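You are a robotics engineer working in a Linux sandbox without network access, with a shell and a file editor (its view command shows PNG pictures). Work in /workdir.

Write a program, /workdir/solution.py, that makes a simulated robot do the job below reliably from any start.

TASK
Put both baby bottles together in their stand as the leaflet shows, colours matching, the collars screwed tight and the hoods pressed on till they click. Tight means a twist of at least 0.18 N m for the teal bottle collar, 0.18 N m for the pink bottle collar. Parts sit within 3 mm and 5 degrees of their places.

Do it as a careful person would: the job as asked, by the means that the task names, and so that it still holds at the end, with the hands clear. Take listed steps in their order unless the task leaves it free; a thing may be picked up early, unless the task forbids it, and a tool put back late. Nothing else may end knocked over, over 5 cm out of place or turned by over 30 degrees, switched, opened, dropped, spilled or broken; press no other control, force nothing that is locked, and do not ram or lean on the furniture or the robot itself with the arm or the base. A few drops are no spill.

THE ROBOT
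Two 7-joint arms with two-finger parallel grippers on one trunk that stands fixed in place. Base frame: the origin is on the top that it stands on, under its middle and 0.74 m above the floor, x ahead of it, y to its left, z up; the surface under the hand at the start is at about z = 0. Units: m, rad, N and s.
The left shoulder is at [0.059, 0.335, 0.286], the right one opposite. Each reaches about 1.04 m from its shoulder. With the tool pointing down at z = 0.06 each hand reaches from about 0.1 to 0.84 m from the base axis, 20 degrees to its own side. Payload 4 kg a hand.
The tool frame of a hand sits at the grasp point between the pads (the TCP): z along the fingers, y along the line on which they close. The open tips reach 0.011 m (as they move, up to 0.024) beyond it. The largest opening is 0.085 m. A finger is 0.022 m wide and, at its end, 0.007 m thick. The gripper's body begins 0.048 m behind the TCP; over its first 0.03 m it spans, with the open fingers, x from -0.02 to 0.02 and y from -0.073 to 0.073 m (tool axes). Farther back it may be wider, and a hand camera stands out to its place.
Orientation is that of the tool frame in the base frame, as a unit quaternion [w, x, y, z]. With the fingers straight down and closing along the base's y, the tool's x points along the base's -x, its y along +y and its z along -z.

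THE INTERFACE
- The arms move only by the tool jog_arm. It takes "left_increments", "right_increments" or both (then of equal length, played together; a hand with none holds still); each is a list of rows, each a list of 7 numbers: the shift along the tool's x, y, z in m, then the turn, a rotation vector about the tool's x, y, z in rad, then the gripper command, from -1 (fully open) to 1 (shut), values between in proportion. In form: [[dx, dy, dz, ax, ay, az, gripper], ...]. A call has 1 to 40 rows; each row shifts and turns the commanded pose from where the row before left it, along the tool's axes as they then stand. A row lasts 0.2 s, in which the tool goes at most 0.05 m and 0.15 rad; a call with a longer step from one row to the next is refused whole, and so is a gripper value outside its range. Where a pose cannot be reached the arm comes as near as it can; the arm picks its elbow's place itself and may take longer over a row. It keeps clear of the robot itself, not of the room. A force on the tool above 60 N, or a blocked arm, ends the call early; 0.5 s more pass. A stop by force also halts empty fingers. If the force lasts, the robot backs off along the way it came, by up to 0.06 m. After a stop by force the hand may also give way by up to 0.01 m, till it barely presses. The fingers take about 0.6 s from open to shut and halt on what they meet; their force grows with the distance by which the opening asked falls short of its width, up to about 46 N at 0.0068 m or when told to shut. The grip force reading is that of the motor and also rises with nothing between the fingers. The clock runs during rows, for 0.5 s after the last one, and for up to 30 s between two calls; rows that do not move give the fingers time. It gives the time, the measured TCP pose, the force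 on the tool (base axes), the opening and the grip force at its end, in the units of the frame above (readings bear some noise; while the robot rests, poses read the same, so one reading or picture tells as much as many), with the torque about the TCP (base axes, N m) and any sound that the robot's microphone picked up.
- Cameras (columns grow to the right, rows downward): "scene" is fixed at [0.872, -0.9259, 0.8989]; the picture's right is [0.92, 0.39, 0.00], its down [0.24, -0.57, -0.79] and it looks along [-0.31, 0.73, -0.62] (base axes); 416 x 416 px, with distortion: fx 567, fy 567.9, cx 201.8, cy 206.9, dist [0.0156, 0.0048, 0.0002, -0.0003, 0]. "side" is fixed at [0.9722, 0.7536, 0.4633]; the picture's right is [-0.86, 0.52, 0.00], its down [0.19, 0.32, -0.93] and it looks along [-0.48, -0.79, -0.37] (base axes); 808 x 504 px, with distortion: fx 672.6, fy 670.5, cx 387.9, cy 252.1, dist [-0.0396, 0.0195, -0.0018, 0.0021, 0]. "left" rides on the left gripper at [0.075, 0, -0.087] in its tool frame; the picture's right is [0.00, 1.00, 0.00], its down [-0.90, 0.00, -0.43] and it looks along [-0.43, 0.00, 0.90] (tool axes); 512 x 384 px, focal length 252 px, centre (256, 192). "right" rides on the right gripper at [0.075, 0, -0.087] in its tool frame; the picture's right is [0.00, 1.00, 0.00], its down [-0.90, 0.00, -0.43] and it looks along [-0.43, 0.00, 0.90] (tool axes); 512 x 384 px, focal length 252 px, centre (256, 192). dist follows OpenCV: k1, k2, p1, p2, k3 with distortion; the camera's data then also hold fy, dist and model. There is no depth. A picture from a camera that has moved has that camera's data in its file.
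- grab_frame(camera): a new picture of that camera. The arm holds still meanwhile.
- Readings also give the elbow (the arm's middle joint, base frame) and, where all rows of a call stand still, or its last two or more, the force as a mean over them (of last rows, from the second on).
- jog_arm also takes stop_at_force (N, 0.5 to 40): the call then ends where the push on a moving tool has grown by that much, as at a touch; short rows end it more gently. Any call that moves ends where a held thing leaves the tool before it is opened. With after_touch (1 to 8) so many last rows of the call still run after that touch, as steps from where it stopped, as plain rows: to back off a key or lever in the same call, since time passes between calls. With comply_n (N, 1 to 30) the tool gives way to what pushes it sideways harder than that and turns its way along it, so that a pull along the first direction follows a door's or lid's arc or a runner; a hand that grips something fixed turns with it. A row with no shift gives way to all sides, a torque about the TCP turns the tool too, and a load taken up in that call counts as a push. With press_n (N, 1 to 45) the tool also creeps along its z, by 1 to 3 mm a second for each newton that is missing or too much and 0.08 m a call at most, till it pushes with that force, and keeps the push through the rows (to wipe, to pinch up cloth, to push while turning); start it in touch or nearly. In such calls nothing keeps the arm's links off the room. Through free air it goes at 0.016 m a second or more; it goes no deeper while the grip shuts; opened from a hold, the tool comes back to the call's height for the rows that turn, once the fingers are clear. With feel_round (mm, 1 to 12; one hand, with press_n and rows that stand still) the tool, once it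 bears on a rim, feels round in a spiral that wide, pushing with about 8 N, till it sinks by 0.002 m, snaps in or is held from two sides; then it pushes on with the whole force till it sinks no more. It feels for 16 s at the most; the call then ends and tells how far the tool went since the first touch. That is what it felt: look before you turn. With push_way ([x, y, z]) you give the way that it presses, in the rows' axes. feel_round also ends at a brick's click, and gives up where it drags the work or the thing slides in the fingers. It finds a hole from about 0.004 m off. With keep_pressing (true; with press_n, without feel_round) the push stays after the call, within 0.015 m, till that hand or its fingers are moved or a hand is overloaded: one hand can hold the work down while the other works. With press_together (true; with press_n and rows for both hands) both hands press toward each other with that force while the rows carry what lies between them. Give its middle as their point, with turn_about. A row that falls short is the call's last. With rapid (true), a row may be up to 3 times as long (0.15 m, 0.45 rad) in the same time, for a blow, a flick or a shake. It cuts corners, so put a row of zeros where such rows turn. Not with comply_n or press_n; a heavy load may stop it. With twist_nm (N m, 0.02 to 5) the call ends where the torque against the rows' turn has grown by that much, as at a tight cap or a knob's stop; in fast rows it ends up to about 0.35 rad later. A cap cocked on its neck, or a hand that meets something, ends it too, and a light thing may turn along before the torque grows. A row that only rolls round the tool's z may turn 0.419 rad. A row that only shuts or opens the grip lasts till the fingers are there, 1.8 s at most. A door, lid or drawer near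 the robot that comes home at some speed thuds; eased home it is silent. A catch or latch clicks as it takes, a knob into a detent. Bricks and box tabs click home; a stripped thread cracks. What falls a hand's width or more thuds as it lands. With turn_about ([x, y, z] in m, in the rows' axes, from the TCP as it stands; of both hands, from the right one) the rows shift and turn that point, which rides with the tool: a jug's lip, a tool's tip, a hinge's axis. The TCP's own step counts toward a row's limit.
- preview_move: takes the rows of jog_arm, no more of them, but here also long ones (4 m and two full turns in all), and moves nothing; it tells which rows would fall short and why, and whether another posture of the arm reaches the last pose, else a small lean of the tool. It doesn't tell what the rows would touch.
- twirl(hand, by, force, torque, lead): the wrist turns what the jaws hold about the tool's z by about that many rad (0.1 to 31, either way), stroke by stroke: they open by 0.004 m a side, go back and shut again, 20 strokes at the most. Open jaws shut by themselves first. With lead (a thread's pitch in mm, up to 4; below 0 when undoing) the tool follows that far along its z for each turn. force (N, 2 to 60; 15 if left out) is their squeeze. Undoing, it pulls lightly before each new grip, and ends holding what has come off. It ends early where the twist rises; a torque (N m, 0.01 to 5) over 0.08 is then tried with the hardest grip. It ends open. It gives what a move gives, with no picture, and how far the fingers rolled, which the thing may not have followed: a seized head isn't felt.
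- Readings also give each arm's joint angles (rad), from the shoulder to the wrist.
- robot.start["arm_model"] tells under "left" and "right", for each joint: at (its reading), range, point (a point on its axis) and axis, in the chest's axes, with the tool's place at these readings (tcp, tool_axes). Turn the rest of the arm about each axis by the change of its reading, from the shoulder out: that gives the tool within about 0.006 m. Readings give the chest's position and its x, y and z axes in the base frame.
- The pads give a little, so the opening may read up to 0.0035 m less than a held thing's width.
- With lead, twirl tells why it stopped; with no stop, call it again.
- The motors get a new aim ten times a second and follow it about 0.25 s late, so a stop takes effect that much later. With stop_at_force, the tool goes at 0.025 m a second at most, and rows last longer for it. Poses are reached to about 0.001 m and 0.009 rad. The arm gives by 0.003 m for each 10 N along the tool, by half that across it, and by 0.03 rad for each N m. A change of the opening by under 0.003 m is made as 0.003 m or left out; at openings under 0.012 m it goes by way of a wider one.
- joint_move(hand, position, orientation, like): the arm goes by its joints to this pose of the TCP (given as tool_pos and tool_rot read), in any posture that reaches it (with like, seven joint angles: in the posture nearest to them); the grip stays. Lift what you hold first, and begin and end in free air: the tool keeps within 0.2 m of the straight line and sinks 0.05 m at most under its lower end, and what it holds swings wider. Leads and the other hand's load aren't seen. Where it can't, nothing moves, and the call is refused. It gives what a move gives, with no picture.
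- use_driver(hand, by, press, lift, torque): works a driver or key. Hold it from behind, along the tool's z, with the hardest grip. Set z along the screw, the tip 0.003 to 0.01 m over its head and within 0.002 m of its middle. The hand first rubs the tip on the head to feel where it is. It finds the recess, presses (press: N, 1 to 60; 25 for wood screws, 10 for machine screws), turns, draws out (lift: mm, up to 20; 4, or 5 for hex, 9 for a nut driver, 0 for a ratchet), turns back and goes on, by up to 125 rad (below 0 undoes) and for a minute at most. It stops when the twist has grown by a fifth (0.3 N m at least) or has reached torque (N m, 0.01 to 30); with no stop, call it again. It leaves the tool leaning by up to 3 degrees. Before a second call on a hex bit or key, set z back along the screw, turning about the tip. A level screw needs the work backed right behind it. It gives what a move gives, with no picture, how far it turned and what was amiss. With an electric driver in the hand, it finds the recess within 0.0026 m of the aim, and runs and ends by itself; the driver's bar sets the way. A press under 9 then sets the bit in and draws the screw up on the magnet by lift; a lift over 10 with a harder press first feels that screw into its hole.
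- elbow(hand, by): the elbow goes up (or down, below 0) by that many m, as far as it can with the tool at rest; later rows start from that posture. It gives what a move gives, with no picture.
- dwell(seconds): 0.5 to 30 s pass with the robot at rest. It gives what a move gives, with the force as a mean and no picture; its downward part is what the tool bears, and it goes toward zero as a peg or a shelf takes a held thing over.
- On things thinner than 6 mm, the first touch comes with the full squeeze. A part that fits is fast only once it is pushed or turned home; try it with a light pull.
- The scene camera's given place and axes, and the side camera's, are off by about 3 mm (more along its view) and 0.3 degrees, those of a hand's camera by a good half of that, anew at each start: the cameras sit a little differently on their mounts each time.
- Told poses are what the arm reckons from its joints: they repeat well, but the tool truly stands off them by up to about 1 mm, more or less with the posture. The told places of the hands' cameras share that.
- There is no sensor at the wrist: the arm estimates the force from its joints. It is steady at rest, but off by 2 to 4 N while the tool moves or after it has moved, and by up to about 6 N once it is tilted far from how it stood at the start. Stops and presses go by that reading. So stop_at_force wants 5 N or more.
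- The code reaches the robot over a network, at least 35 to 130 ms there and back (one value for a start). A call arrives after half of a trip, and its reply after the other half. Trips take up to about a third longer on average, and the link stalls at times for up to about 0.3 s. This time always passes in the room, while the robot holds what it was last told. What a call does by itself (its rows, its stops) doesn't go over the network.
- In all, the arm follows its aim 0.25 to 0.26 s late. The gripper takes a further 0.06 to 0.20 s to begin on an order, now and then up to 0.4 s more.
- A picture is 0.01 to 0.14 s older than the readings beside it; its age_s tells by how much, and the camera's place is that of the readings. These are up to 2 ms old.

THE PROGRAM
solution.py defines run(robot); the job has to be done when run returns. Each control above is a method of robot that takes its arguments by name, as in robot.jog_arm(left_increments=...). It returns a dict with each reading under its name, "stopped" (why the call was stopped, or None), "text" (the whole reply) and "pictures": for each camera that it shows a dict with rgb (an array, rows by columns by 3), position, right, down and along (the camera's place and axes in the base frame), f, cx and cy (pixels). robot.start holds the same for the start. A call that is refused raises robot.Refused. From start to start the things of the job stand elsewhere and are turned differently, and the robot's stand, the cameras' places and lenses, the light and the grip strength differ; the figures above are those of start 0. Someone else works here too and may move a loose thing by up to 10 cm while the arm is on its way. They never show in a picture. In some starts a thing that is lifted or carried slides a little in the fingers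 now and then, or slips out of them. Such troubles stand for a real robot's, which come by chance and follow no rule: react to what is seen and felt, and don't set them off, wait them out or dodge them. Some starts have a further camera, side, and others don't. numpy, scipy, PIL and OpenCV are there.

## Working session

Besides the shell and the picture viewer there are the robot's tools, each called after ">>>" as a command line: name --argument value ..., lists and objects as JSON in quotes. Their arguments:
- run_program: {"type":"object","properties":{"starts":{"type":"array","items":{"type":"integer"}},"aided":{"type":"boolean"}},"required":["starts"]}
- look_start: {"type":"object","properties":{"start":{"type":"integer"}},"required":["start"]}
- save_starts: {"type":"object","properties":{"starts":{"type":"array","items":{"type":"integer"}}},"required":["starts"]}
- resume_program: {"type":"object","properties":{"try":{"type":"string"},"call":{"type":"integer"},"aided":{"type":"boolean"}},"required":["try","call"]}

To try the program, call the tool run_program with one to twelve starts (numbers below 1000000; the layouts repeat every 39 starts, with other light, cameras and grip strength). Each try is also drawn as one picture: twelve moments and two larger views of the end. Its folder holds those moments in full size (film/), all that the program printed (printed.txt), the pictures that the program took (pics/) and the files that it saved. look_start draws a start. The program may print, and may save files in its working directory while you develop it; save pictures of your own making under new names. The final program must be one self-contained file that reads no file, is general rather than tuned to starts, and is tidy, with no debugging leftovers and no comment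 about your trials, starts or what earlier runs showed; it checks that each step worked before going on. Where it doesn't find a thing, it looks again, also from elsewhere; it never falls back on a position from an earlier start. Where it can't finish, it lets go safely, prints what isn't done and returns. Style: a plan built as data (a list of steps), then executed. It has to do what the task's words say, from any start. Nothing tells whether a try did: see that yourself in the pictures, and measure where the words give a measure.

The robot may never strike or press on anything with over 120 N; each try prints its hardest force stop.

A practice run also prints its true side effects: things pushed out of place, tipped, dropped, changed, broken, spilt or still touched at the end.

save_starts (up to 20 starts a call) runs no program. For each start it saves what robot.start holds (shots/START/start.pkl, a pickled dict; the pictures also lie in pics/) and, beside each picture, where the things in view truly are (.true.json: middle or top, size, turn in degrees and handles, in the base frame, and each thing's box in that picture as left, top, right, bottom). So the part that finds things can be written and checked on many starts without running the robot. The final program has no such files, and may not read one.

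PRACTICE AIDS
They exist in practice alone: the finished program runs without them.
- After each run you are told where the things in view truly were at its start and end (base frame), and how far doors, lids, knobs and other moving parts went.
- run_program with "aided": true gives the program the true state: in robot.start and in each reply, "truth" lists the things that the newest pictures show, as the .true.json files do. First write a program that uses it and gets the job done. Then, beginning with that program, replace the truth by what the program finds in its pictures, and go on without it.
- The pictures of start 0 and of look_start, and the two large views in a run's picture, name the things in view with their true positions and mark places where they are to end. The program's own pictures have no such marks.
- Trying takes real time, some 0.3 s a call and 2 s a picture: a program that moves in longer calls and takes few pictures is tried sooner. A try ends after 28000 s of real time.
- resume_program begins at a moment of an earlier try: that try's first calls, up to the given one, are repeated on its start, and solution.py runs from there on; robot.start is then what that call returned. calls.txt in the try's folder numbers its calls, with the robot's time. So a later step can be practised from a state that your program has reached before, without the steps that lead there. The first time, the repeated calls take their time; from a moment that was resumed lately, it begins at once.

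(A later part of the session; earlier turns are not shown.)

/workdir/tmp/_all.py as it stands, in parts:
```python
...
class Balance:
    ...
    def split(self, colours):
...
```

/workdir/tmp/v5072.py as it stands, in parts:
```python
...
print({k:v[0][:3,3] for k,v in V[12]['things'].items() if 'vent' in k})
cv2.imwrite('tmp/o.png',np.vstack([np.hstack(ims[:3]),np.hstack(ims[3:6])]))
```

>>> run_program --starts '[4017,4021,4026,4028,4031,4036,4040,4045,4049,4051]'

```text
start 4017: the program ran to its end; ended at 674 s after 407 calls; force stops 0; side effects: none; picture: runs/040_start4017/film.png
truly, at the start (base frame, m): bottle stand middle [0.457, 0.046, 0.015], turned 135.0 degrees; teal baby bottle middle [0.359, -0.176, 0.058], turned -18.0 degrees; bottle vent middle [0.371, -0.316, 0.063], turned 85.0 degrees; bottle nipple middle [0.445, -0.157, 0.026], turned 178.0 degrees; pink baby bottle middle [0.45, 0.368, 0.058], turned -179.0 degrees; bottle vent middle [0.355, 0.345, 0.063], turned 90.0 degrees; bottle nipple middle [0.45, 0.292, 0.03], turned 95.0 degrees; teal bottle collar middle [0.529, -0.183, 0.02], turned 151.0 degrees; teal bottle hood middle [0.58, -0.281, 0.034], turned -124.0 degrees; pink bottle collar middle [0.529, 0.31, 0.02], turned 170.0 degrees; pink bottle hood middle [0.578, 0.215, 0.031], turned -131.0 degrees; left bottle parts board middle [0.46, -0.273, 0.041], turned 85.0 degrees; right bottle parts board middle [0.439, 0.295, 0.041], turned 90.0 degrees; baby bottle leaflet middle [0.185, -0.025, 0.133], turned 89.0 degrees; small laundry bin middle [0.295, 0.535, 0.038], turned 90.0 degrees; orange t-shirt middle [0.283, 0.542, 0.033], its own corners (two of the hem, then the upper outer ends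) [[0.338, 0.573, 0.006], [0.327, 0.507, 0.006], [0.302, 0.458, 0.008], [0.255, 0.566, 0.005]], the middle of its top edge [0.283, 0.48, 0.031], 21% lying open
truly, at the end (base frame, m): bottle stand middle [0.459, 0.043, 0.015], turned 134.0 degrees; teal baby bottle middle [0.497, 0.003, 0.056], turned 160.0 degrees; bottle vent middle [0.498, 0.003, 0.079], turned -61.0 degrees; bottle nipple middle [0.498, 0.003, 0.128], turned 129.0 degrees; pink baby bottle middle [0.422, 0.082, 0.056], turned -50.0 degrees; bottle vent middle [0.422, 0.081, 0.079], turned -163.0 degrees; bottle nipple middle [0.422, 0.081, 0.128], turned -141.0 degrees; teal bottle collar middle [0.497, 0.003, 0.104], turned 150.0 degrees; teal bottle hood middle [0.497, 0.003, 0.133], turned -76.0 degrees; pink bottle collar middle [0.422, 0.082, 0.104], turned 98.0 degrees; pink bottle hood middle [0.422, 0.082, 0.133], turned -146.0 degrees; orange t-shirt middle [0.283, 0.542, 0.033], its own corners (two of the hem, then the upper outer ends) [[0.338, 0.573, 0.006], [0.327, 0.507, 0.006], [0.302, 0.458, 0.008], [0.255, 0.566, 0.005]], the middle of its top edge [0.283, 0.48, 0.031], 21% lying open; small laundry bin middle [0.295, 0.535, 0.038], turned 90.0 degrees; right bottle parts board middle [0.439, 0.295, 0.041], turned 90.0 degrees; left bottle parts board middle [0.46, -0.273, 0.041], turned 85.0 degrees
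setback: the pink bottle slipped out of the fingers
done: both bottles are put together

start 4021: the program ran to its end; ended at 690 s after 420 calls; force stops 0; side effects: none; picture: runs/040_start4021/film.png
truly, at the start (base frame, m): bottle stand middle [0.462, -0.126, 0.015], turned 80.0 degrees; teal baby bottle middle [0.51, -0.431, 0.058], turned -172.0 degrees; bottle vent middle [0.444, -0.428, 0.063], turned 95.0 degrees; bottle nipple middle [0.617, -0.477, 0.026], turned 103.0 degrees; pink baby bottle middle [0.339, 0.066, 0.044], turned 27.0 degrees; bottle vent middle [0.444, 0.179, 0.063], turned 91.0 degrees; bottle nipple middle [0.537, 0.209, 0.03], turned -132.0 degrees; teal bottle collar middle [0.576, -0.283, 0.02], turned -31.0 degrees; teal bottle hood middle [0.396, -0.343, 0.034], turned 163.0 degrees; pink bottle collar middle [0.557, 0.036, 0.02], turned 80.0 degrees; pink bottle hood middle [0.652, 0.239, 0.03], turned 82.0 degrees; right bottle parts board middle [0.53, 0.131, 0.041], turned 91.0 degrees; left bottle parts board middle [0.524, -0.37, 0.041], turned 95.0 degrees; baby bottle leaflet middle [0.218, -0.036, 0.133], turned 92.0 degrees; small laundry bin middle [0.345, 0.385, 0.038], turned 90.0 degrees; orange t-shirt middle [0.333, 0.392, 0.033], its own corners (two of the hem, then the upper outer ends) [[0.388, 0.423, 0.006], [0.377, 0.357, 0.006], [0.352, 0.308, 0.008], [0.305, 0.416, 0.005]], the middle of its top edge [0.333, 0.33, 0.031], 21% lying open
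truly, at the end (base frame, m): bottle stand middle [0.463, -0.128, 0.015], turned 79.0 degrees; teal baby bottle middle [0.453, -0.183, 0.056], turned 16.0 degrees; bottle vent middle [0.453, -0.182, 0.079], turned -72.0 degrees; bottle nipple middle [0.453, -0.183, 0.128], turned 9.0 degrees; pink baby bottle middle [0.474, -0.075, 0.056], turned -148.0 degrees; bottle vent middle [0.474, -0.074, 0.079], turned -143.0 degrees; bottle nipple middle [0.475, -0.074, 0.128], turned 0.0 degrees; teal bottle collar middle [0.453, -0.183, 0.104], turned -62.0 degrees; teal bottle hood middle [0.453, -0.183, 0.133], turned -167.0 degrees; pink bottle collar middle [0.474, -0.075, 0.104], turned 85.0 degrees; pink bottle hood middle [0.474, -0.075, 0.133], turned 49.0 degrees; orange t-shirt middle [0.333, 0.392, 0.033], its own corners (two of the hem, then the upper outer ends) [[0.388, 0.423, 0.006], [0.377, 0.357, 0.006], [0.352, 0.308, 0.008], [0.305, 0.416, 0.005]], the middle of its top edge [0.333, 0.33, 0.031], 21% lying open; small laundry bin middle [0.345, 0.385, 0.038], turned 90.0 degrees; left bottle parts board middle [0.524, -0.37, 0.041], turned 95.0 degrees
setback: the pink collar slipped out of the fingers
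done: both bottles are put together

start 4026: the program ran to its end; ended at 652 s after 388 calls; force stops 0; side effects: none; picture: runs/040_start4026/film.png
truly, at the start (base frame, m): bottle stand middle [0.516, 0.01, 0.015], turned 168.0 degrees; teal baby bottle middle [0.417, -0.176, 0.058], turned -16.0 degrees; bottle vent middle [0.435, -0.312, 0.063], turned 91.0 degrees; bottle nipple middle [0.584, -0.356, 0.03], turned -10.0 degrees; pink baby bottle middle [0.351, 0.066, 0.026], turned -26.0 degrees; bottle vent middle [0.42, 0.277, 0.063], turned 91.0 degrees; bottle nipple middle [0.5, 0.319, 0.03], turned 67.0 degrees; teal bottle collar middle [0.592, -0.173, 0.02], turned 116.0 degrees; teal bottle hood middle [0.524, -0.285, 0.034], turned 114.0 degrees; pink bottle collar middle [0.645, 0.145, 0.016], turned 8.0 degrees; pink bottle hood middle [0.634, 0.294, 0.034], turned -165.0 degrees; right bottle parts board middle [0.506, 0.228, 0.041], turned 91.0 degrees; left bottle parts board middle [0.519, -0.26, 0.041], turned 91.0 degrees; small laundry bin middle [0.345, 0.485, 0.038], turned 90.0 degrees; orange t-shirt middle [0.333, 0.492, 0.033], its own corners (two of the hem, then the upper outer ends) [[0.388, 0.523, 0.006], [0.377, 0.457, 0.006], [0.352, 0.408, 0.008], [0.305, 0.516, 0.005]], the middle of its top edge [0.333, 0.43, 0.031], 21% lying open; baby bottle leaflet middle [0.218, -0.008, 0.133], turned 96.0 degrees
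truly, at the end (base frame, m): bottle stand middle [0.52, 0.01, 0.015], turned 167.0 degrees; teal baby bottle middle [0.574, -0.001, 0.056], turned 166.0 degrees; bottle vent middle [0.573, -0.001, 0.079], turned -74.0 degrees; bottle nipple middle [0.573, -0.001, 0.128], turned 172.0 degrees; pink baby bottle middle [0.467, 0.022, 0.056], turned -146.0 degrees; bottle vent middle [0.467, 0.022, 0.079], turned -119.0 degrees; bottle nipple middle [0.466, 0.022, 0.128], turned -165.0 degrees; teal bottle collar middle [0.574, -0.001, 0.104], turned 92.0 degrees; teal bottle hood middle [0.574, -0.001, 0.133], turned 134.0 degrees; pink bottle collar middle [0.467, 0.022, 0.104], turned -30.0 degrees; pink bottle hood middle [0.467, 0.022, 0.133], turned 165.0 degrees; orange t-shirt middle [0.333, 0.492, 0.033], its own corners (two of the hem, then the upper outer ends) [[0.388, 0.523, 0.006], [0.377, 0.457, 0.006], [0.352, 0.408, 0.008], [0.305, 0.516, 0.005]], the middle of its top edge [0.333, 0.43, 0.031], 21% lying open; small laundry bin middle [0.345, 0.485, 0.038], turned 90.0 degrees; left bottle parts board middle [0.519, -0.26, 0.041], turned 91.0 degrees; right bottle parts board middle [0.506, 0.228, 0.041], turned 91.0 degrees
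done: both bottles are put together

start 4028: the program ran to its end; ended at 643 s after 382 calls; force stops 0; side effects: none; picture: runs/040_start4028/film.png
truly, at the start (base frame, m): bottle stand middle [0.519, -0.005, 0.015], turned -153.0 degrees; teal baby bottle middle [0.31, -0.02, 0.058], turned 53.0 degrees; bottle vent middle [0.208, -0.096, 0.063], turned 39.0 degrees; bottle nipple middle [0.21, -0.194, 0.028], turned -100.0 degrees; pink baby bottle middle [0.672, 0.255, 0.058], turned 5.0 degrees; bottle vent middle [0.625, 0.311, 0.063], turned 45.0 degrees; bottle nipple middle [0.665, 0.123, 0.03], turned -113.0 degrees; teal bottle collar middle [0.41, -0.164, 0.02], turned 48.0 degrees; teal bottle hood middle [0.358, -0.25, 0.034], turned -44.0 degrees; pink bottle collar middle [0.625, 0.177, 0.02], turned 45.0 degrees; pink bottle hood middle [0.818, 0.194, 0.03], turned -90.0 degrees; right bottle parts board middle [0.65, 0.215, 0.041], turned 45.0 degrees; baby bottle leaflet middle [0.318, 0.295, 0.133], turned 45.0 degrees; left bottle parts board middle [0.3, -0.132, 0.041], turned 39.0 degrees; small laundry bin middle [0.728, 0.523, 0.038], turned 45.0 degrees; orange t-shirt middle [0.725, 0.537, 0.033], its own corners (two of the hem, then the upper outer ends) [[0.785, 0.52, 0.006], [0.731, 0.481, 0.006], [0.679, 0.464, 0.008], [0.722, 0.573, 0.005]], the middle of its top edge [0.681, 0.493, 0.031], 21% lying open
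truly, at the end (base frame, m): bottle stand middle [0.521, -0.004, 0.015], turned -154.0 degrees; teal baby bottle middle [0.571, 0.02, 0.056], turned -171.0 degrees; bottle vent middle [0.571, 0.02, 0.079], turned 175.0 degrees; bottle nipple middle [0.571, 0.02, 0.128], turned 161.0 degrees; pink baby bottle middle [0.472, -0.027, 0.056], turned 144.0 degrees; bottle vent middle [0.472, -0.027, 0.079], turned 136.0 degrees; bottle nipple middle [0.472, -0.027, 0.128], turned 29.0 degrees; teal bottle collar middle [0.571, 0.02, 0.104], turned 166.0 degrees; teal bottle hood middle [0.571, 0.02, 0.133], turned -90.0 degrees; pink bottle collar middle [0.472, -0.027, 0.104], turned -17.0 degrees; pink bottle hood middle [0.472, -0.027, 0.133], turned -120.0 degrees; baby bottle leaflet middle [0.318, 0.295, 0.133], turned 45.0 degrees; orange t-shirt middle [0.725, 0.537, 0.033], its own corners (two of the hem, then the upper outer ends) [[0.785, 0.52, 0.006], [0.731, 0.481, 0.006], [0.679, 0.464, 0.008], [0.722, 0.573, 0.005]], the middle of its top edge [0.681, 0.493, 0.031], 21% lying open; small laundry bin middle [0.728, 0.523, 0.038], turned 45.0 degrees; right bottle parts board middle [0.65, 0.215, 0.041], turned 45.0 degrees
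done: both bottles are put together

start 4031: the program ran to its end; ended at 715 s after 388 calls; force stops 0; side effects: none; picture: runs/040_start4031/film.png
truly, at the start (base frame, m): bottle stand middle [0.462, -0.025, 0.015], turned -2.0 degrees; teal baby bottle middle [0.422, -0.251, 0.058], turned -115.0 degrees; bottle vent middle [0.435, -0.32, 0.063], turned 90.0 degrees; bottle nipple middle [0.661, -0.209, 0.027], turned 67.0 degrees; pink baby bottle middle [0.549, 0.4, 0.026], turned 177.0 degrees; bottle vent middle [0.468, 0.297, 0.063], turned 82.0 degrees; bottle nipple middle [0.633, 0.139, 0.03], turned -162.0 degrees; teal bottle collar middle [0.636, -0.375, 0.017], turned 46.0 degrees; teal bottle hood middle [0.449, -0.16, 0.032], turned -9.0 degrees; pink bottle collar middle [0.647, 0.334, 0.017], turned -92.0 degrees; pink bottle hood middle [0.526, 0.143, 0.034], turned -158.0 degrees; left bottle parts board middle [0.52, -0.27, 0.041], turned 90.0 degrees; right bottle parts board middle [0.545, 0.236, 0.041], turned 82.0 degrees; baby bottle leaflet middle [0.214, 0.028, 0.133], turned 89.0 degrees
truly, at the end (base frame, m): bottle stand middle [0.464, -0.021, 0.015], turned -3.0 degrees; teal baby bottle middle [0.41, -0.019, 0.056], turned 141.0 degrees; bottle vent middle [0.41, -0.018, 0.079], turned -47.0 degrees; bottle nipple middle [0.41, -0.018, 0.128], turned -101.0 degrees; pink baby bottle middle [0.519, -0.024, 0.056], turned 99.0 degrees; bottle vent middle [0.52, -0.024, 0.079], turned -150.0 degrees; bottle nipple middle [0.52, -0.024, 0.128], turned -38.0 degrees; teal bottle collar middle [0.409, -0.019, 0.104], turned 85.0 degrees; teal bottle hood middle [0.409, -0.019, 0.133], turned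 -11.0 degrees; pink bottle collar middle [0.519, -0.024, 0.104], turned 119.0 degrees; pink bottle hood middle [0.519, -0.024, 0.133], turned -169.0 degrees; orange t-shirt middle [0.333, 0.492, 0.033], its own corners (two of the hem, then the upper outer ends) [[0.388, 0.523, 0.006], [0.377, 0.457, 0.006], [0.352, 0.408, 0.008], [0.305, 0.516, 0.005]], the middle of its top edge [0.333, 0.43, 0.031], 21% lying open; small laundry bin middle [0.345, 0.485, 0.038], turned 90.0 degrees; left bottle parts board middle [0.52, -0.27, 0.041], turned 90.0 degrees; right bottle parts board middle [0.545, 0.236, 0.041], turned 82.0 degrees
done: both bottles are put together

start 4036: the program ran to its end; ended at 667 s after 383 calls; force stops 0; side effects: none; picture: runs/040_start4036/film.png
truly, at the start (base frame, m): bottle stand middle [0.444, -0.047, 0.015], turned 120.0 degrees; teal baby bottle middle [0.494, -0.222, 0.058], turned 69.0 degrees; bottle vent middle [0.435, -0.32, 0.063], turned 90.0 degrees; bottle nipple middle [0.536, -0.362, 0.03], turned -4.0 degrees; pink baby bottle middle [0.327, 0.207, 0.026], turned -88.0 degrees; bottle vent middle [0.435, 0.28, 0.063], turned 90.0 degrees; bottle nipple middle [0.635, 0.186, 0.03], turned 51.0 degrees; teal bottle collar middle [0.655, -0.179, 0.016], turned 14.0 degrees; teal bottle hood middle [0.624, -0.324, 0.034], turned -130.0 degrees; pink bottle collar middle [0.495, 0.137, 0.02], turned 141.0 degrees; pink bottle hood middle [0.66, 0.34, 0.03], turned -134.0 degrees; left bottle parts board middle [0.52, -0.27, 0.041], turned 90.0 degrees; baby bottle leaflet middle [0.22, -0.05, 0.133], turned 96.0 degrees; right bottle parts board middle [0.52, 0.23, 0.041], turned 90.0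 degrees; small laundry bin middle [0.345, 0.485, 0.038], turned 90.0 degrees; orange t-shirt middle [0.333, 0.492, 0.033], its own corners (two of the hem, then the upper outer ends) [[0.388, 0.523, 0.006], [0.377, 0.457, 0.006], [0.352, 0.408, 0.008], [0.305, 0.516, 0.005]], the middle of its top edge [0.333, 0.43, 0.031], 21% lying open
truly, at the end (base frame, m): bottle stand middle [0.446, -0.045, 0.015], turned 119.0 degrees; teal baby bottle middle [0.473, -0.093, 0.056], turned -125.0 degrees; bottle vent middle [0.473, -0.092, 0.079], turned -77.0 degrees; bottle nipple middle [0.473, -0.092, 0.128], turned -168.0 degrees; pink baby bottle middle [0.419, 0.002, 0.056], turned -147.0 degrees; bottle vent middle [0.419, 0.002, 0.079], turned -152.0 degrees; bottle nipple middle [0.419, 0.003, 0.128], turned 172.0 degrees; teal bottle collar middle [0.473, -0.093, 0.104], turned 12.0 degrees; teal bottle hood middle [0.473, -0.093, 0.133], turned -99.0 degrees; pink bottle collar middle [0.419, 0.002, 0.104], turned 100.0 degrees; pink bottle hood middle [0.419, 0.002, 0.133], turned 176.0 degrees; orange t-shirt middle [0.333, 0.492, 0.033], its own corners (two of the hem, then the upper outer ends) [[0.388, 0.523, 0.006], [0.377, 0.457, 0.006], [0.352, 0.408, 0.008], [0.305, 0.516, 0.005]], the middle of its top edge [0.333, 0.43, 0.031], 21% lying open; small laundry bin middle [0.345, 0.485, 0.038], turned 90.0 degrees; left bottle parts board middle [0.52, -0.27, 0.041], turned 90.0 degrees; right bottle parts board middle [0.52, 0.23, 0.041], turned 90.0 degrees
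done: both bottles are put together

start 4040: the program ran to its end; ended at 652 s after 394 calls; force stops 0; side effects: none; picture: runs/040_start4040/film.png
truly, at the start (base frame, m): bottle stand middle [0.55, -0.005, 0.015], turned 177.0 degrees; teal baby bottle middle [0.507, -0.272, 0.058], turned 149.0 degrees; bottle vent middle [0.426, -0.288, 0.063], turned 83.0 degrees; bottle nipple middle [0.569, -0.162, 0.03], turned -158.0 degrees; pink baby bottle middle [0.415, 0.054, 0.026], turned -171.0 degrees; bottle vent middle [0.403, 0.27, 0.063], turned 95.0 degrees; bottle nipple middle [0.506, 0.117, 0.027], turned 92.0 degrees; teal bottle collar middle [0.643, -0.185, 0.02], turned -118.0 degrees; teal bottle hood middle [0.587, -0.346, 0.034], turned -102.0 degrees; pink bottle collar middle [0.578, 0.248, 0.02], turned -8.0 degrees; pink bottle hood middle [0.638, 0.16, 0.031], turned 128.0 degrees; right bottle parts board middle [0.492, 0.227, 0.041], turned 95.0 degrees; left bottle parts board middle [0.516, -0.248, 0.041], turned 83.0 degrees; baby bottle leaflet middle [0.204, 0.003, 0.133], turned 96.0 degrees
truly, at the end (base frame, m): bottle stand middle [0.552, -0.002, 0.015], turned 176.0 degrees; teal baby bottle middle [0.607, -0.005, 0.056], turned -39.0 degrees; bottle vent middle [0.608, -0.004, 0.079], turned -83.0 degrees; bottle nipple middle [0.608, -0.004, 0.128], turned 13.0 degrees; pink baby bottle middle [0.497, 0.0, 0.056], turned -14.0 degrees; bottle vent middle [0.497, 0.001, 0.079], turned -140.0 degrees; bottle nipple middle [0.497, 0.001, 0.128], turned -104.0 degrees; teal bottle collar middle [0.607, -0.005, 0.104], turned -115.0 degrees; teal bottle hood middle [0.607, -0.005, 0.133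], turned -68.0 degrees; pink bottle collar middle [0.497, 0.0, 0.104], turned -59.0 degrees; pink bottle hood middle [0.497, 0.0, 0.133], turned 103.0 degrees; orange t-shirt middle [0.333, 0.492, 0.033], its own corners (two of the hem, then the upper outer ends) [[0.388, 0.523, 0.006], [0.377, 0.457, 0.006], [0.352, 0.408, 0.008], [0.305, 0.516, 0.005]], the middle of its top edge [0.333, 0.43, 0.031], 21% lying open; small laundry bin middle [0.345, 0.485, 0.038], turned 90.0 degrees; left bottle parts board middle [0.516, -0.248, 0.041], turned 83.0 degrees; right bottle parts board middle [0.492, 0.227, 0.041], turned 95.0 degrees
done: both bottles are put together

start 4045: the program ran to its end; ended at 629 s after 373 calls; force stops 0; side effects: none; picture: runs/040_start4045/film.png
truly, at the start (base frame, m): bottle stand middle [0.414, 0.009, 0.015], turned 109.0 degrees; teal baby bottle middle [0.295, -0.161, 0.049], turned 117.0 degrees; bottle vent middle [0.385, -0.27, 0.063], turned 90.0 degrees; bottle nipple middle [0.457, -0.316, 0.03], turned 158.0 degrees; pink baby bottle middle [0.536, 0.25, 0.058], turned 7.0 degrees; bottle vent middle [0.399, 0.319, 0.063], turned 91.0 degrees; bottle nipple middle [0.604, 0.187, 0.03], turned -164.0 degrees; teal bottle collar middle [0.48, -0.175, 0.02], turned 90.0 degrees; teal bottle hood middle [0.567, -0.186, 0.034], turned -143.0 degrees; pink bottle collar middle [0.518, 0.173, 0.02], turned -81.0 degrees; pink bottle hood middle [0.601, 0.34, 0.034], turned -40.0 degrees; right bottle parts board middle [0.485, 0.27, 0.041], turned 91.0 degrees; left bottle parts board middle [0.47, -0.22, 0.041], turned 90.0 degrees; baby bottle leaflet middle [0.185, -0.019, 0.133], turned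 88.0 degrees; small laundry bin middle [0.295, 0.535, 0.038], turned 90.0 degrees; orange t-shirt middle [0.283, 0.542, 0.033], its own corners (two of the hem, then the upper outer ends) [[0.338, 0.573, 0.006], [0.327, 0.507, 0.006], [0.302, 0.458, 0.008], [0.255, 0.566, 0.005]], the middle of its top edge [0.283, 0.48, 0.031], 21% lying open
truly, at the end (base frame, m): bottle stand middle [0.416, 0.008, 0.015], turned 109.0 degrees; teal baby bottle middle [0.433, -0.045, 0.056], turned -105.0 degrees; bottle vent middle [0.434, -0.044, 0.079], turned -82.0 degrees; bottle nipple middle [0.433, -0.044, 0.128], turned 9.0 degrees; pink baby bottle middle [0.398, 0.06, 0.056], turned 131.0 degrees; bottle vent middle [0.398, 0.06, 0.079], turned -170.0 degrees; bottle nipple middle [0.398, 0.059, 0.128], turned -38.0 degrees; teal bottle collar middle [0.433, -0.045, 0.104], turned 57.0 degrees; teal bottle hood middle [0.433, -0.045, 0.133], turned -114.0 degrees; pink bottle collar middle [0.398, 0.06, 0.104], turned -130.0 degrees; pink bottle hood middle [0.398, 0.06, 0.133], turned -83.0 degrees; orange t-shirt middle [0.283, 0.542, 0.033], its own corners (two of the hem, then the upper outer ends) [[0.338, 0.573, 0.006], [0.327, 0.507, 0.006], [0.302, 0.458, 0.008], [0.255, 0.566, 0.005]], the middle of its top edge [0.283, 0.48, 0.031], 21% lying open; small laundry bin middle [0.295, 0.535, 0.038], turned 90.0 degrees; right bottle parts board middle [0.485, 0.27, 0.041], turned 91.0 degrees; left bottle parts board middle [0.47, -0.22, 0.041], turned 90.0 degrees
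done: both bottles are put together

start 4049: the program ran to its end; ended at 789 s after 417 calls; force stops 0; side effects: none; picture: runs/040_start4049/film.png
truly, at the start (base frame, m): bottle stand middle [0.443, -0.006, 0.015], turned -159.0 degrees; teal baby bottle middle [0.216, 0.001, 0.058], turned -63.0 degrees; bottle vent middle [0.152, -0.11, 0.063], turned 45.0 degrees; bottle nipple middle [0.371, -0.161, 0.03], turned -38.0 degrees; pink baby bottle middle [0.443, 0.14, 0.026], turned -44.0 degrees; bottle vent middle [0.576, 0.315, 0.063], turned 45.0 degrees; bottle nipple middle [0.617, 0.226, 0.03], turned -142.0 degrees; teal bottle collar middle [0.271, -0.278, 0.019], turned 26.0 degrees; teal bottle hood middle [0.169, -0.212, 0.032], turned 148.0 degrees; pink bottle collar middle [0.631, 0.061, 0.016], turned 61.0 degrees; pink bottle hood middle [0.755, 0.23, 0.031], turned -44.0 degrees; orange t-shirt middle [0.654, 0.537, 0.033], its own corners (two of the hem, then the upper outer ends) [[0.715, 0.52, 0.006], [0.661, 0.481, 0.006], [0.608, 0.464, 0.008], [0.651, 0.573, 0.005]], the middle of its top edge [0.61, 0.493, 0.031], 21% lying open; small laundry bin middle [0.658, 0.523, 0.038], turned 45.0 degrees; left bottle parts board middle [0.247, -0.134, 0.041], turned 45.0 degrees
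truly, at the end (base frame, m): bottle stand middle [0.446, -0.005, 0.015], turned -161.0 degrees; teal baby bottle middle [0.498, 0.012, 0.056], turned 82.0 degrees; bottle vent middle [0.498, 0.012, 0.079], turned -174.0 degrees; bottle nipple middle [0.498, 0.012, 0.128], turned 131.0 degrees; pink baby bottle middle [0.394, -0.024, 0.056], turned -171.0 degrees; bottle vent middle [0.393, -0.024, 0.079], turned 170.0 degrees; bottle nipple middle [0.394, -0.024, 0.128], turned 0.0 degrees; teal bottle collar middle [0.498, 0.012, 0.104], turned 35.0 degrees; teal bottle hood middle [0.498, 0.012, 0.133], turned -100.0 degrees; pink bottle collar middle [0.394, -0.024, 0.104], turned 52.0 degrees; pink bottle hood middle [0.394, -0.024, 0.133], turned -120.0 degrees; baby bottle leaflet middle [0.257, 0.292, 0.133], turned 47.0 degrees; orange t-shirt middle [0.654, 0.537, 0.033], its own corners (two of the hem, then the upper outer ends) [[0.715, 0.52, 0.006], [0.661, 0.481, 0.006], [0.608, 0.464, 0.008], [0.651, 0.573, 0.005]], the middle of its top edge [0.61, 0.493, 0.031], 21% lying open; small laundry bin middle [0.658, 0.523, 0.038], turned 45.0 degrees; right bottle parts board middle [0.601, 0.219, 0.041], turned 45.0 degrees
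setback: the pink hood isn't where it was
done: both bottles are put together

start 4051: the program ran to its end; ended at 664 s after 389 calls; force stops 0; side effects: none; picture: runs/040_start4051/film.png
truly, at the start (base frame, m): bottle stand middle [0.506, -0.018, 0.015], turned -157.0 degrees; teal baby bottle middle [0.532, -0.18, 0.058], turned -55.0 degrees; bottle vent middle [0.434, -0.336, 0.063], turned 101.0 degrees; bottle nipple middle [0.612, -0.209, 0.03], turned 120.0 degrees; pink baby bottle middle [0.338, 0.186, 0.026], turned -91.0 degrees; bottle vent middle [0.43, 0.276, 0.063], turned 92.0 degrees; bottle nipple middle [0.634, 0.314, 0.03], turned 24.0 degrees; teal bottle collar middle [0.518, -0.27, 0.02], turned 12.0 degrees; teal bottle hood middle [0.639, -0.279, 0.034], turned -160.0 degrees; pink bottle collar middle [0.527, 0.136, 0.02], turned -112.0 degrees; pink bottle hood middle [0.661, 0.243, 0.031], turned 86.0 degrees; right bottle parts board middle [0.517, 0.229, 0.041], turned 92.0 degrees; small laundry bin middle [0.345, 0.485, 0.038], turned 90.0 degrees; orange t-shirt middle [0.333, 0.492, 0.033], its own corners (two of the hem, then the upper outer ends) [[0.388, 0.523, 0.006], [0.377, 0.457, 0.006], [0.352, 0.408, 0.008], [0.305, 0.516, 0.005]], the middle of its top edge [0.333, 0.43, 0.031], 21% lying open; left bottle parts board middle [0.508, -0.271, 0.041], turned 101.0 degrees; baby bottle leaflet middle [0.204, 0.008, 0.133], turned 96.0 degrees
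truly, at the end (base frame, m): bottle stand middle [0.507, -0.018, 0.015], turned -159.0 degrees; teal baby bottle middle [0.559, 0.002, 0.056], turned 106.0 degrees; bottle vent middle [0.559, 0.002, 0.079], turned -59.0 degrees; bottle nipple middle [0.56, 0.002, 0.128], turned -25.0 degrees; pink baby bottle middle [0.455, -0.038, 0.056], turned -93.0 degrees; bottle vent middle [0.455, -0.037, 0.079], turned -141.0 degrees; bottle nipple middle [0.456, -0.038, 0.128], turned 160.0 degrees; teal bottle collar middle [0.559, 0.002, 0.104], turned -10.0 degrees; teal bottle hood middle [0.559, 0.002, 0.133], turned -129.0 degrees; pink bottle collar middle [0.455, -0.038, 0.104], turned -162.0 degrees; pink bottle hood middle [0.455, -0.038, 0.133], turned 54.0 degrees; orange t-shirt middle [0.333, 0.492, 0.033], its own corners (two of the hem, then the upper outer ends) [[0.388, 0.523, 0.006], [0.377, 0.457, 0.006], [0.352, 0.408, 0.008], [0.305, 0.516, 0.005]], the middle of its top edge [0.333, 0.43, 0.031], 21% lying open; small laundry bin middle [0.345, 0.485, 0.038], turned 90.0 degrees; left bottle parts board middle [0.508, -0.271, 0.041], turned 101.0 degrees; right bottle parts board middle [0.517, 0.229, 0.041], turned 92.0 degrees
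done: both bottles are put together
```

```bash
cd /workdir
cmp solution.py tmp/final_b.py && echo same; ls runs/040_start4017; cat runs/040_start40*/printed.txt | sort | uniq -c
python3 - <<'EOF'
import numpy as np
# stand x,y,yaw ; teal hood xy ; pink hood xy  (true end values as told)
R={4017:(.459,.043,134,.497,.003,.422,.082),4021:(.463,-.128,79,.453,-.183,.474,-.075),4026:(.52,.01,167,.574,-.001,.467,.022),
4028:(.521,-.004,-154,.571,.02,.472,-.027),4031:(.464,-.021,-3,.409,-.019,.519,-.024),4036:(.446,-.045,119,.473,-.093,.419,.002),
4040:(.552,-.002,176,.607,-.005,.497,0),4045:(.416,.008,109,.433,-.045,.398,.06),4049:(.446,-.005,-161,.498,.012,.394,-.024),4051:(.507,-.018,-159,.559,.002,.455,-.038)}
for s,(x,y,a,tx,ty,px,py) in R.items():
    d=.055*np.array([np.cos(np.radians(a)),np.sin(np.radians(a))])
    print(s,'teal off %.1f mm  pink off %.1f mm'%(1e3*np.linalg.norm([x,y]-d-[tx,ty]),1e3*np.linalg.norm([x,y]+d-[px,py])))
EOF
```

```text
same
calls.txt
film
film.png
pics
printed.txt
solution.py
     10 done: both bottles are put together
      1 setback: the pink bottle slipped out of the fingers
      1 setback: the pink collar slipped out of the fingers
      1 setback: the pink hood isn't where it was
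4017 teal off 0.5 mm  pink off 1.3 mm
4021 teal off 1.1 mm  pink off 1.1 mm
4026 teal off 1.4 mm  pink off 0.7 mm
4028 teal off 0.6 mm  pink off 1.2 mm
4031 teal off 0.9 mm  pink off 0.1 mm
4036 teal off 0.4 mm  pink off 1.2 mm
4040 teal off 0.8 mm  pink off 1.8 mm
4045 teal off 1.3 mm  pink off 0.1 mm
4049 teal off 0.9 mm  pink off 1.1 mm
4051 teal off 0.7 mm  pink off 0.7 mm
```

View /workdir/runs/040_start4017/film.png

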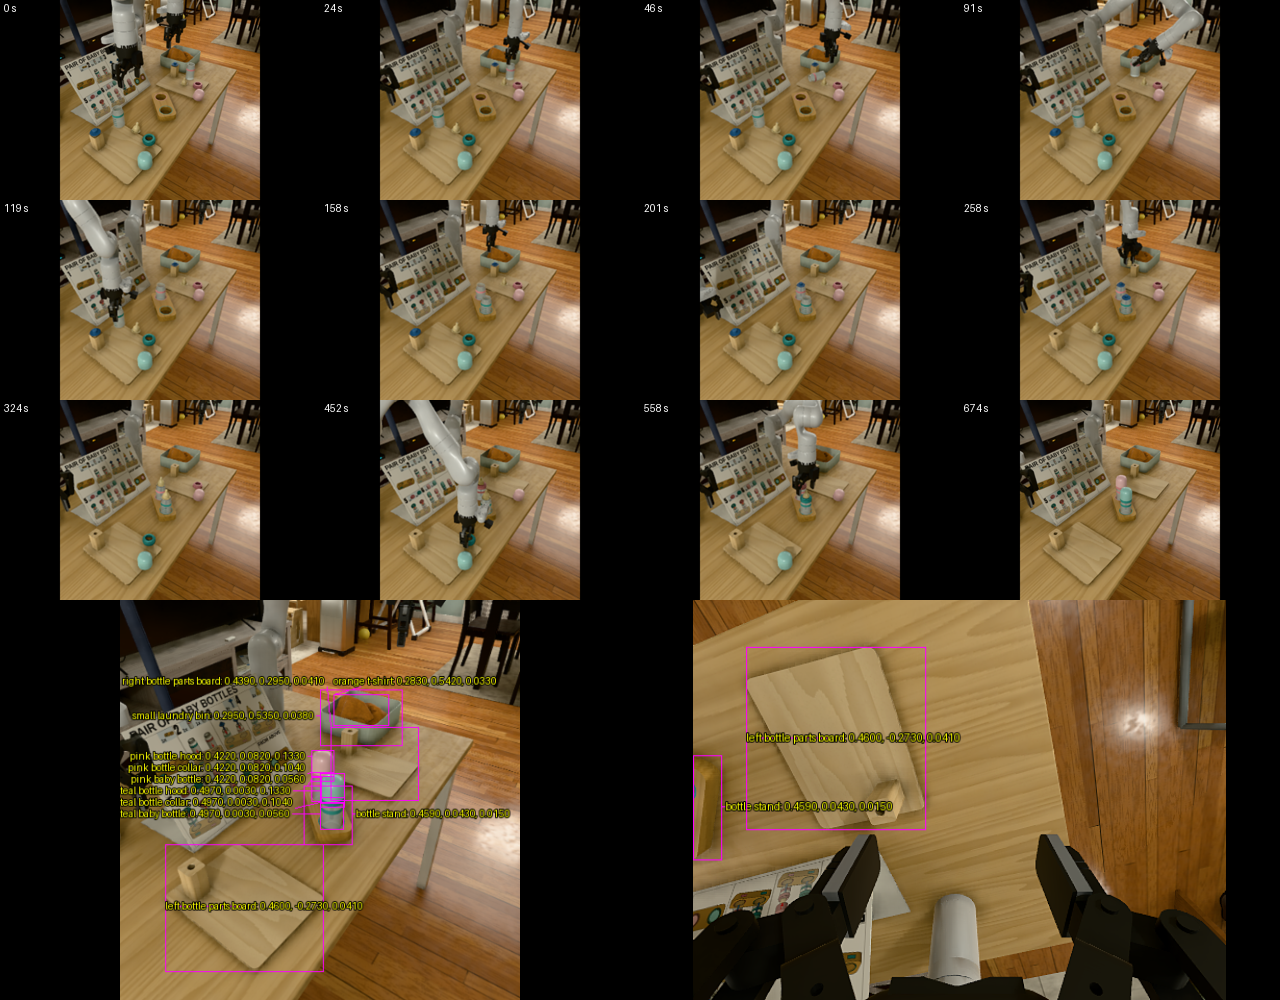

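```bash
cd /workdir; ls runs/040_start4017/film; cat > tmp/ends.py <<'EOF'
import glob,sys,cv2,numpy as np
T=[]
for d in sorted(glob.glob(f'runs/{sys.argv[1]}_start*')):
    f=sorted(x for x in glob.glob(d+'/film/*.png') if 'scene' in x or True)
    f=[x for x in f if 'end' not in x.split('/')[-1]][-1]
    im=cv2.imread(f); h,w=im.shape[:2]
    im=cv2.resize(im[int(h*.2):int(h*.8),int(w*.15):int(w*.8)],(300,280),interpolation=cv2.INTER_CUBIC)
    cv2.putText(im,d[-4:],(4,18),0,.6,(0,255,255),2); T.append(im)
T+=[T[0]*0]*(-len(T)%5)
cv2.imwrite('tmp/o.png',np.vstack([np.hstack(T[i:i+5]) for i in range(0,len(T),5)]))
EOF
python3 -m tmp.ends 040
```

```text
00_0s.png
01_24s.png
02_46s.png
03_91s.png
04_119s.png
05_158s.png
06_201s.png
07_258s.png
08_324s.png
09_452s.png
10_558s.png
11_674s.png
```

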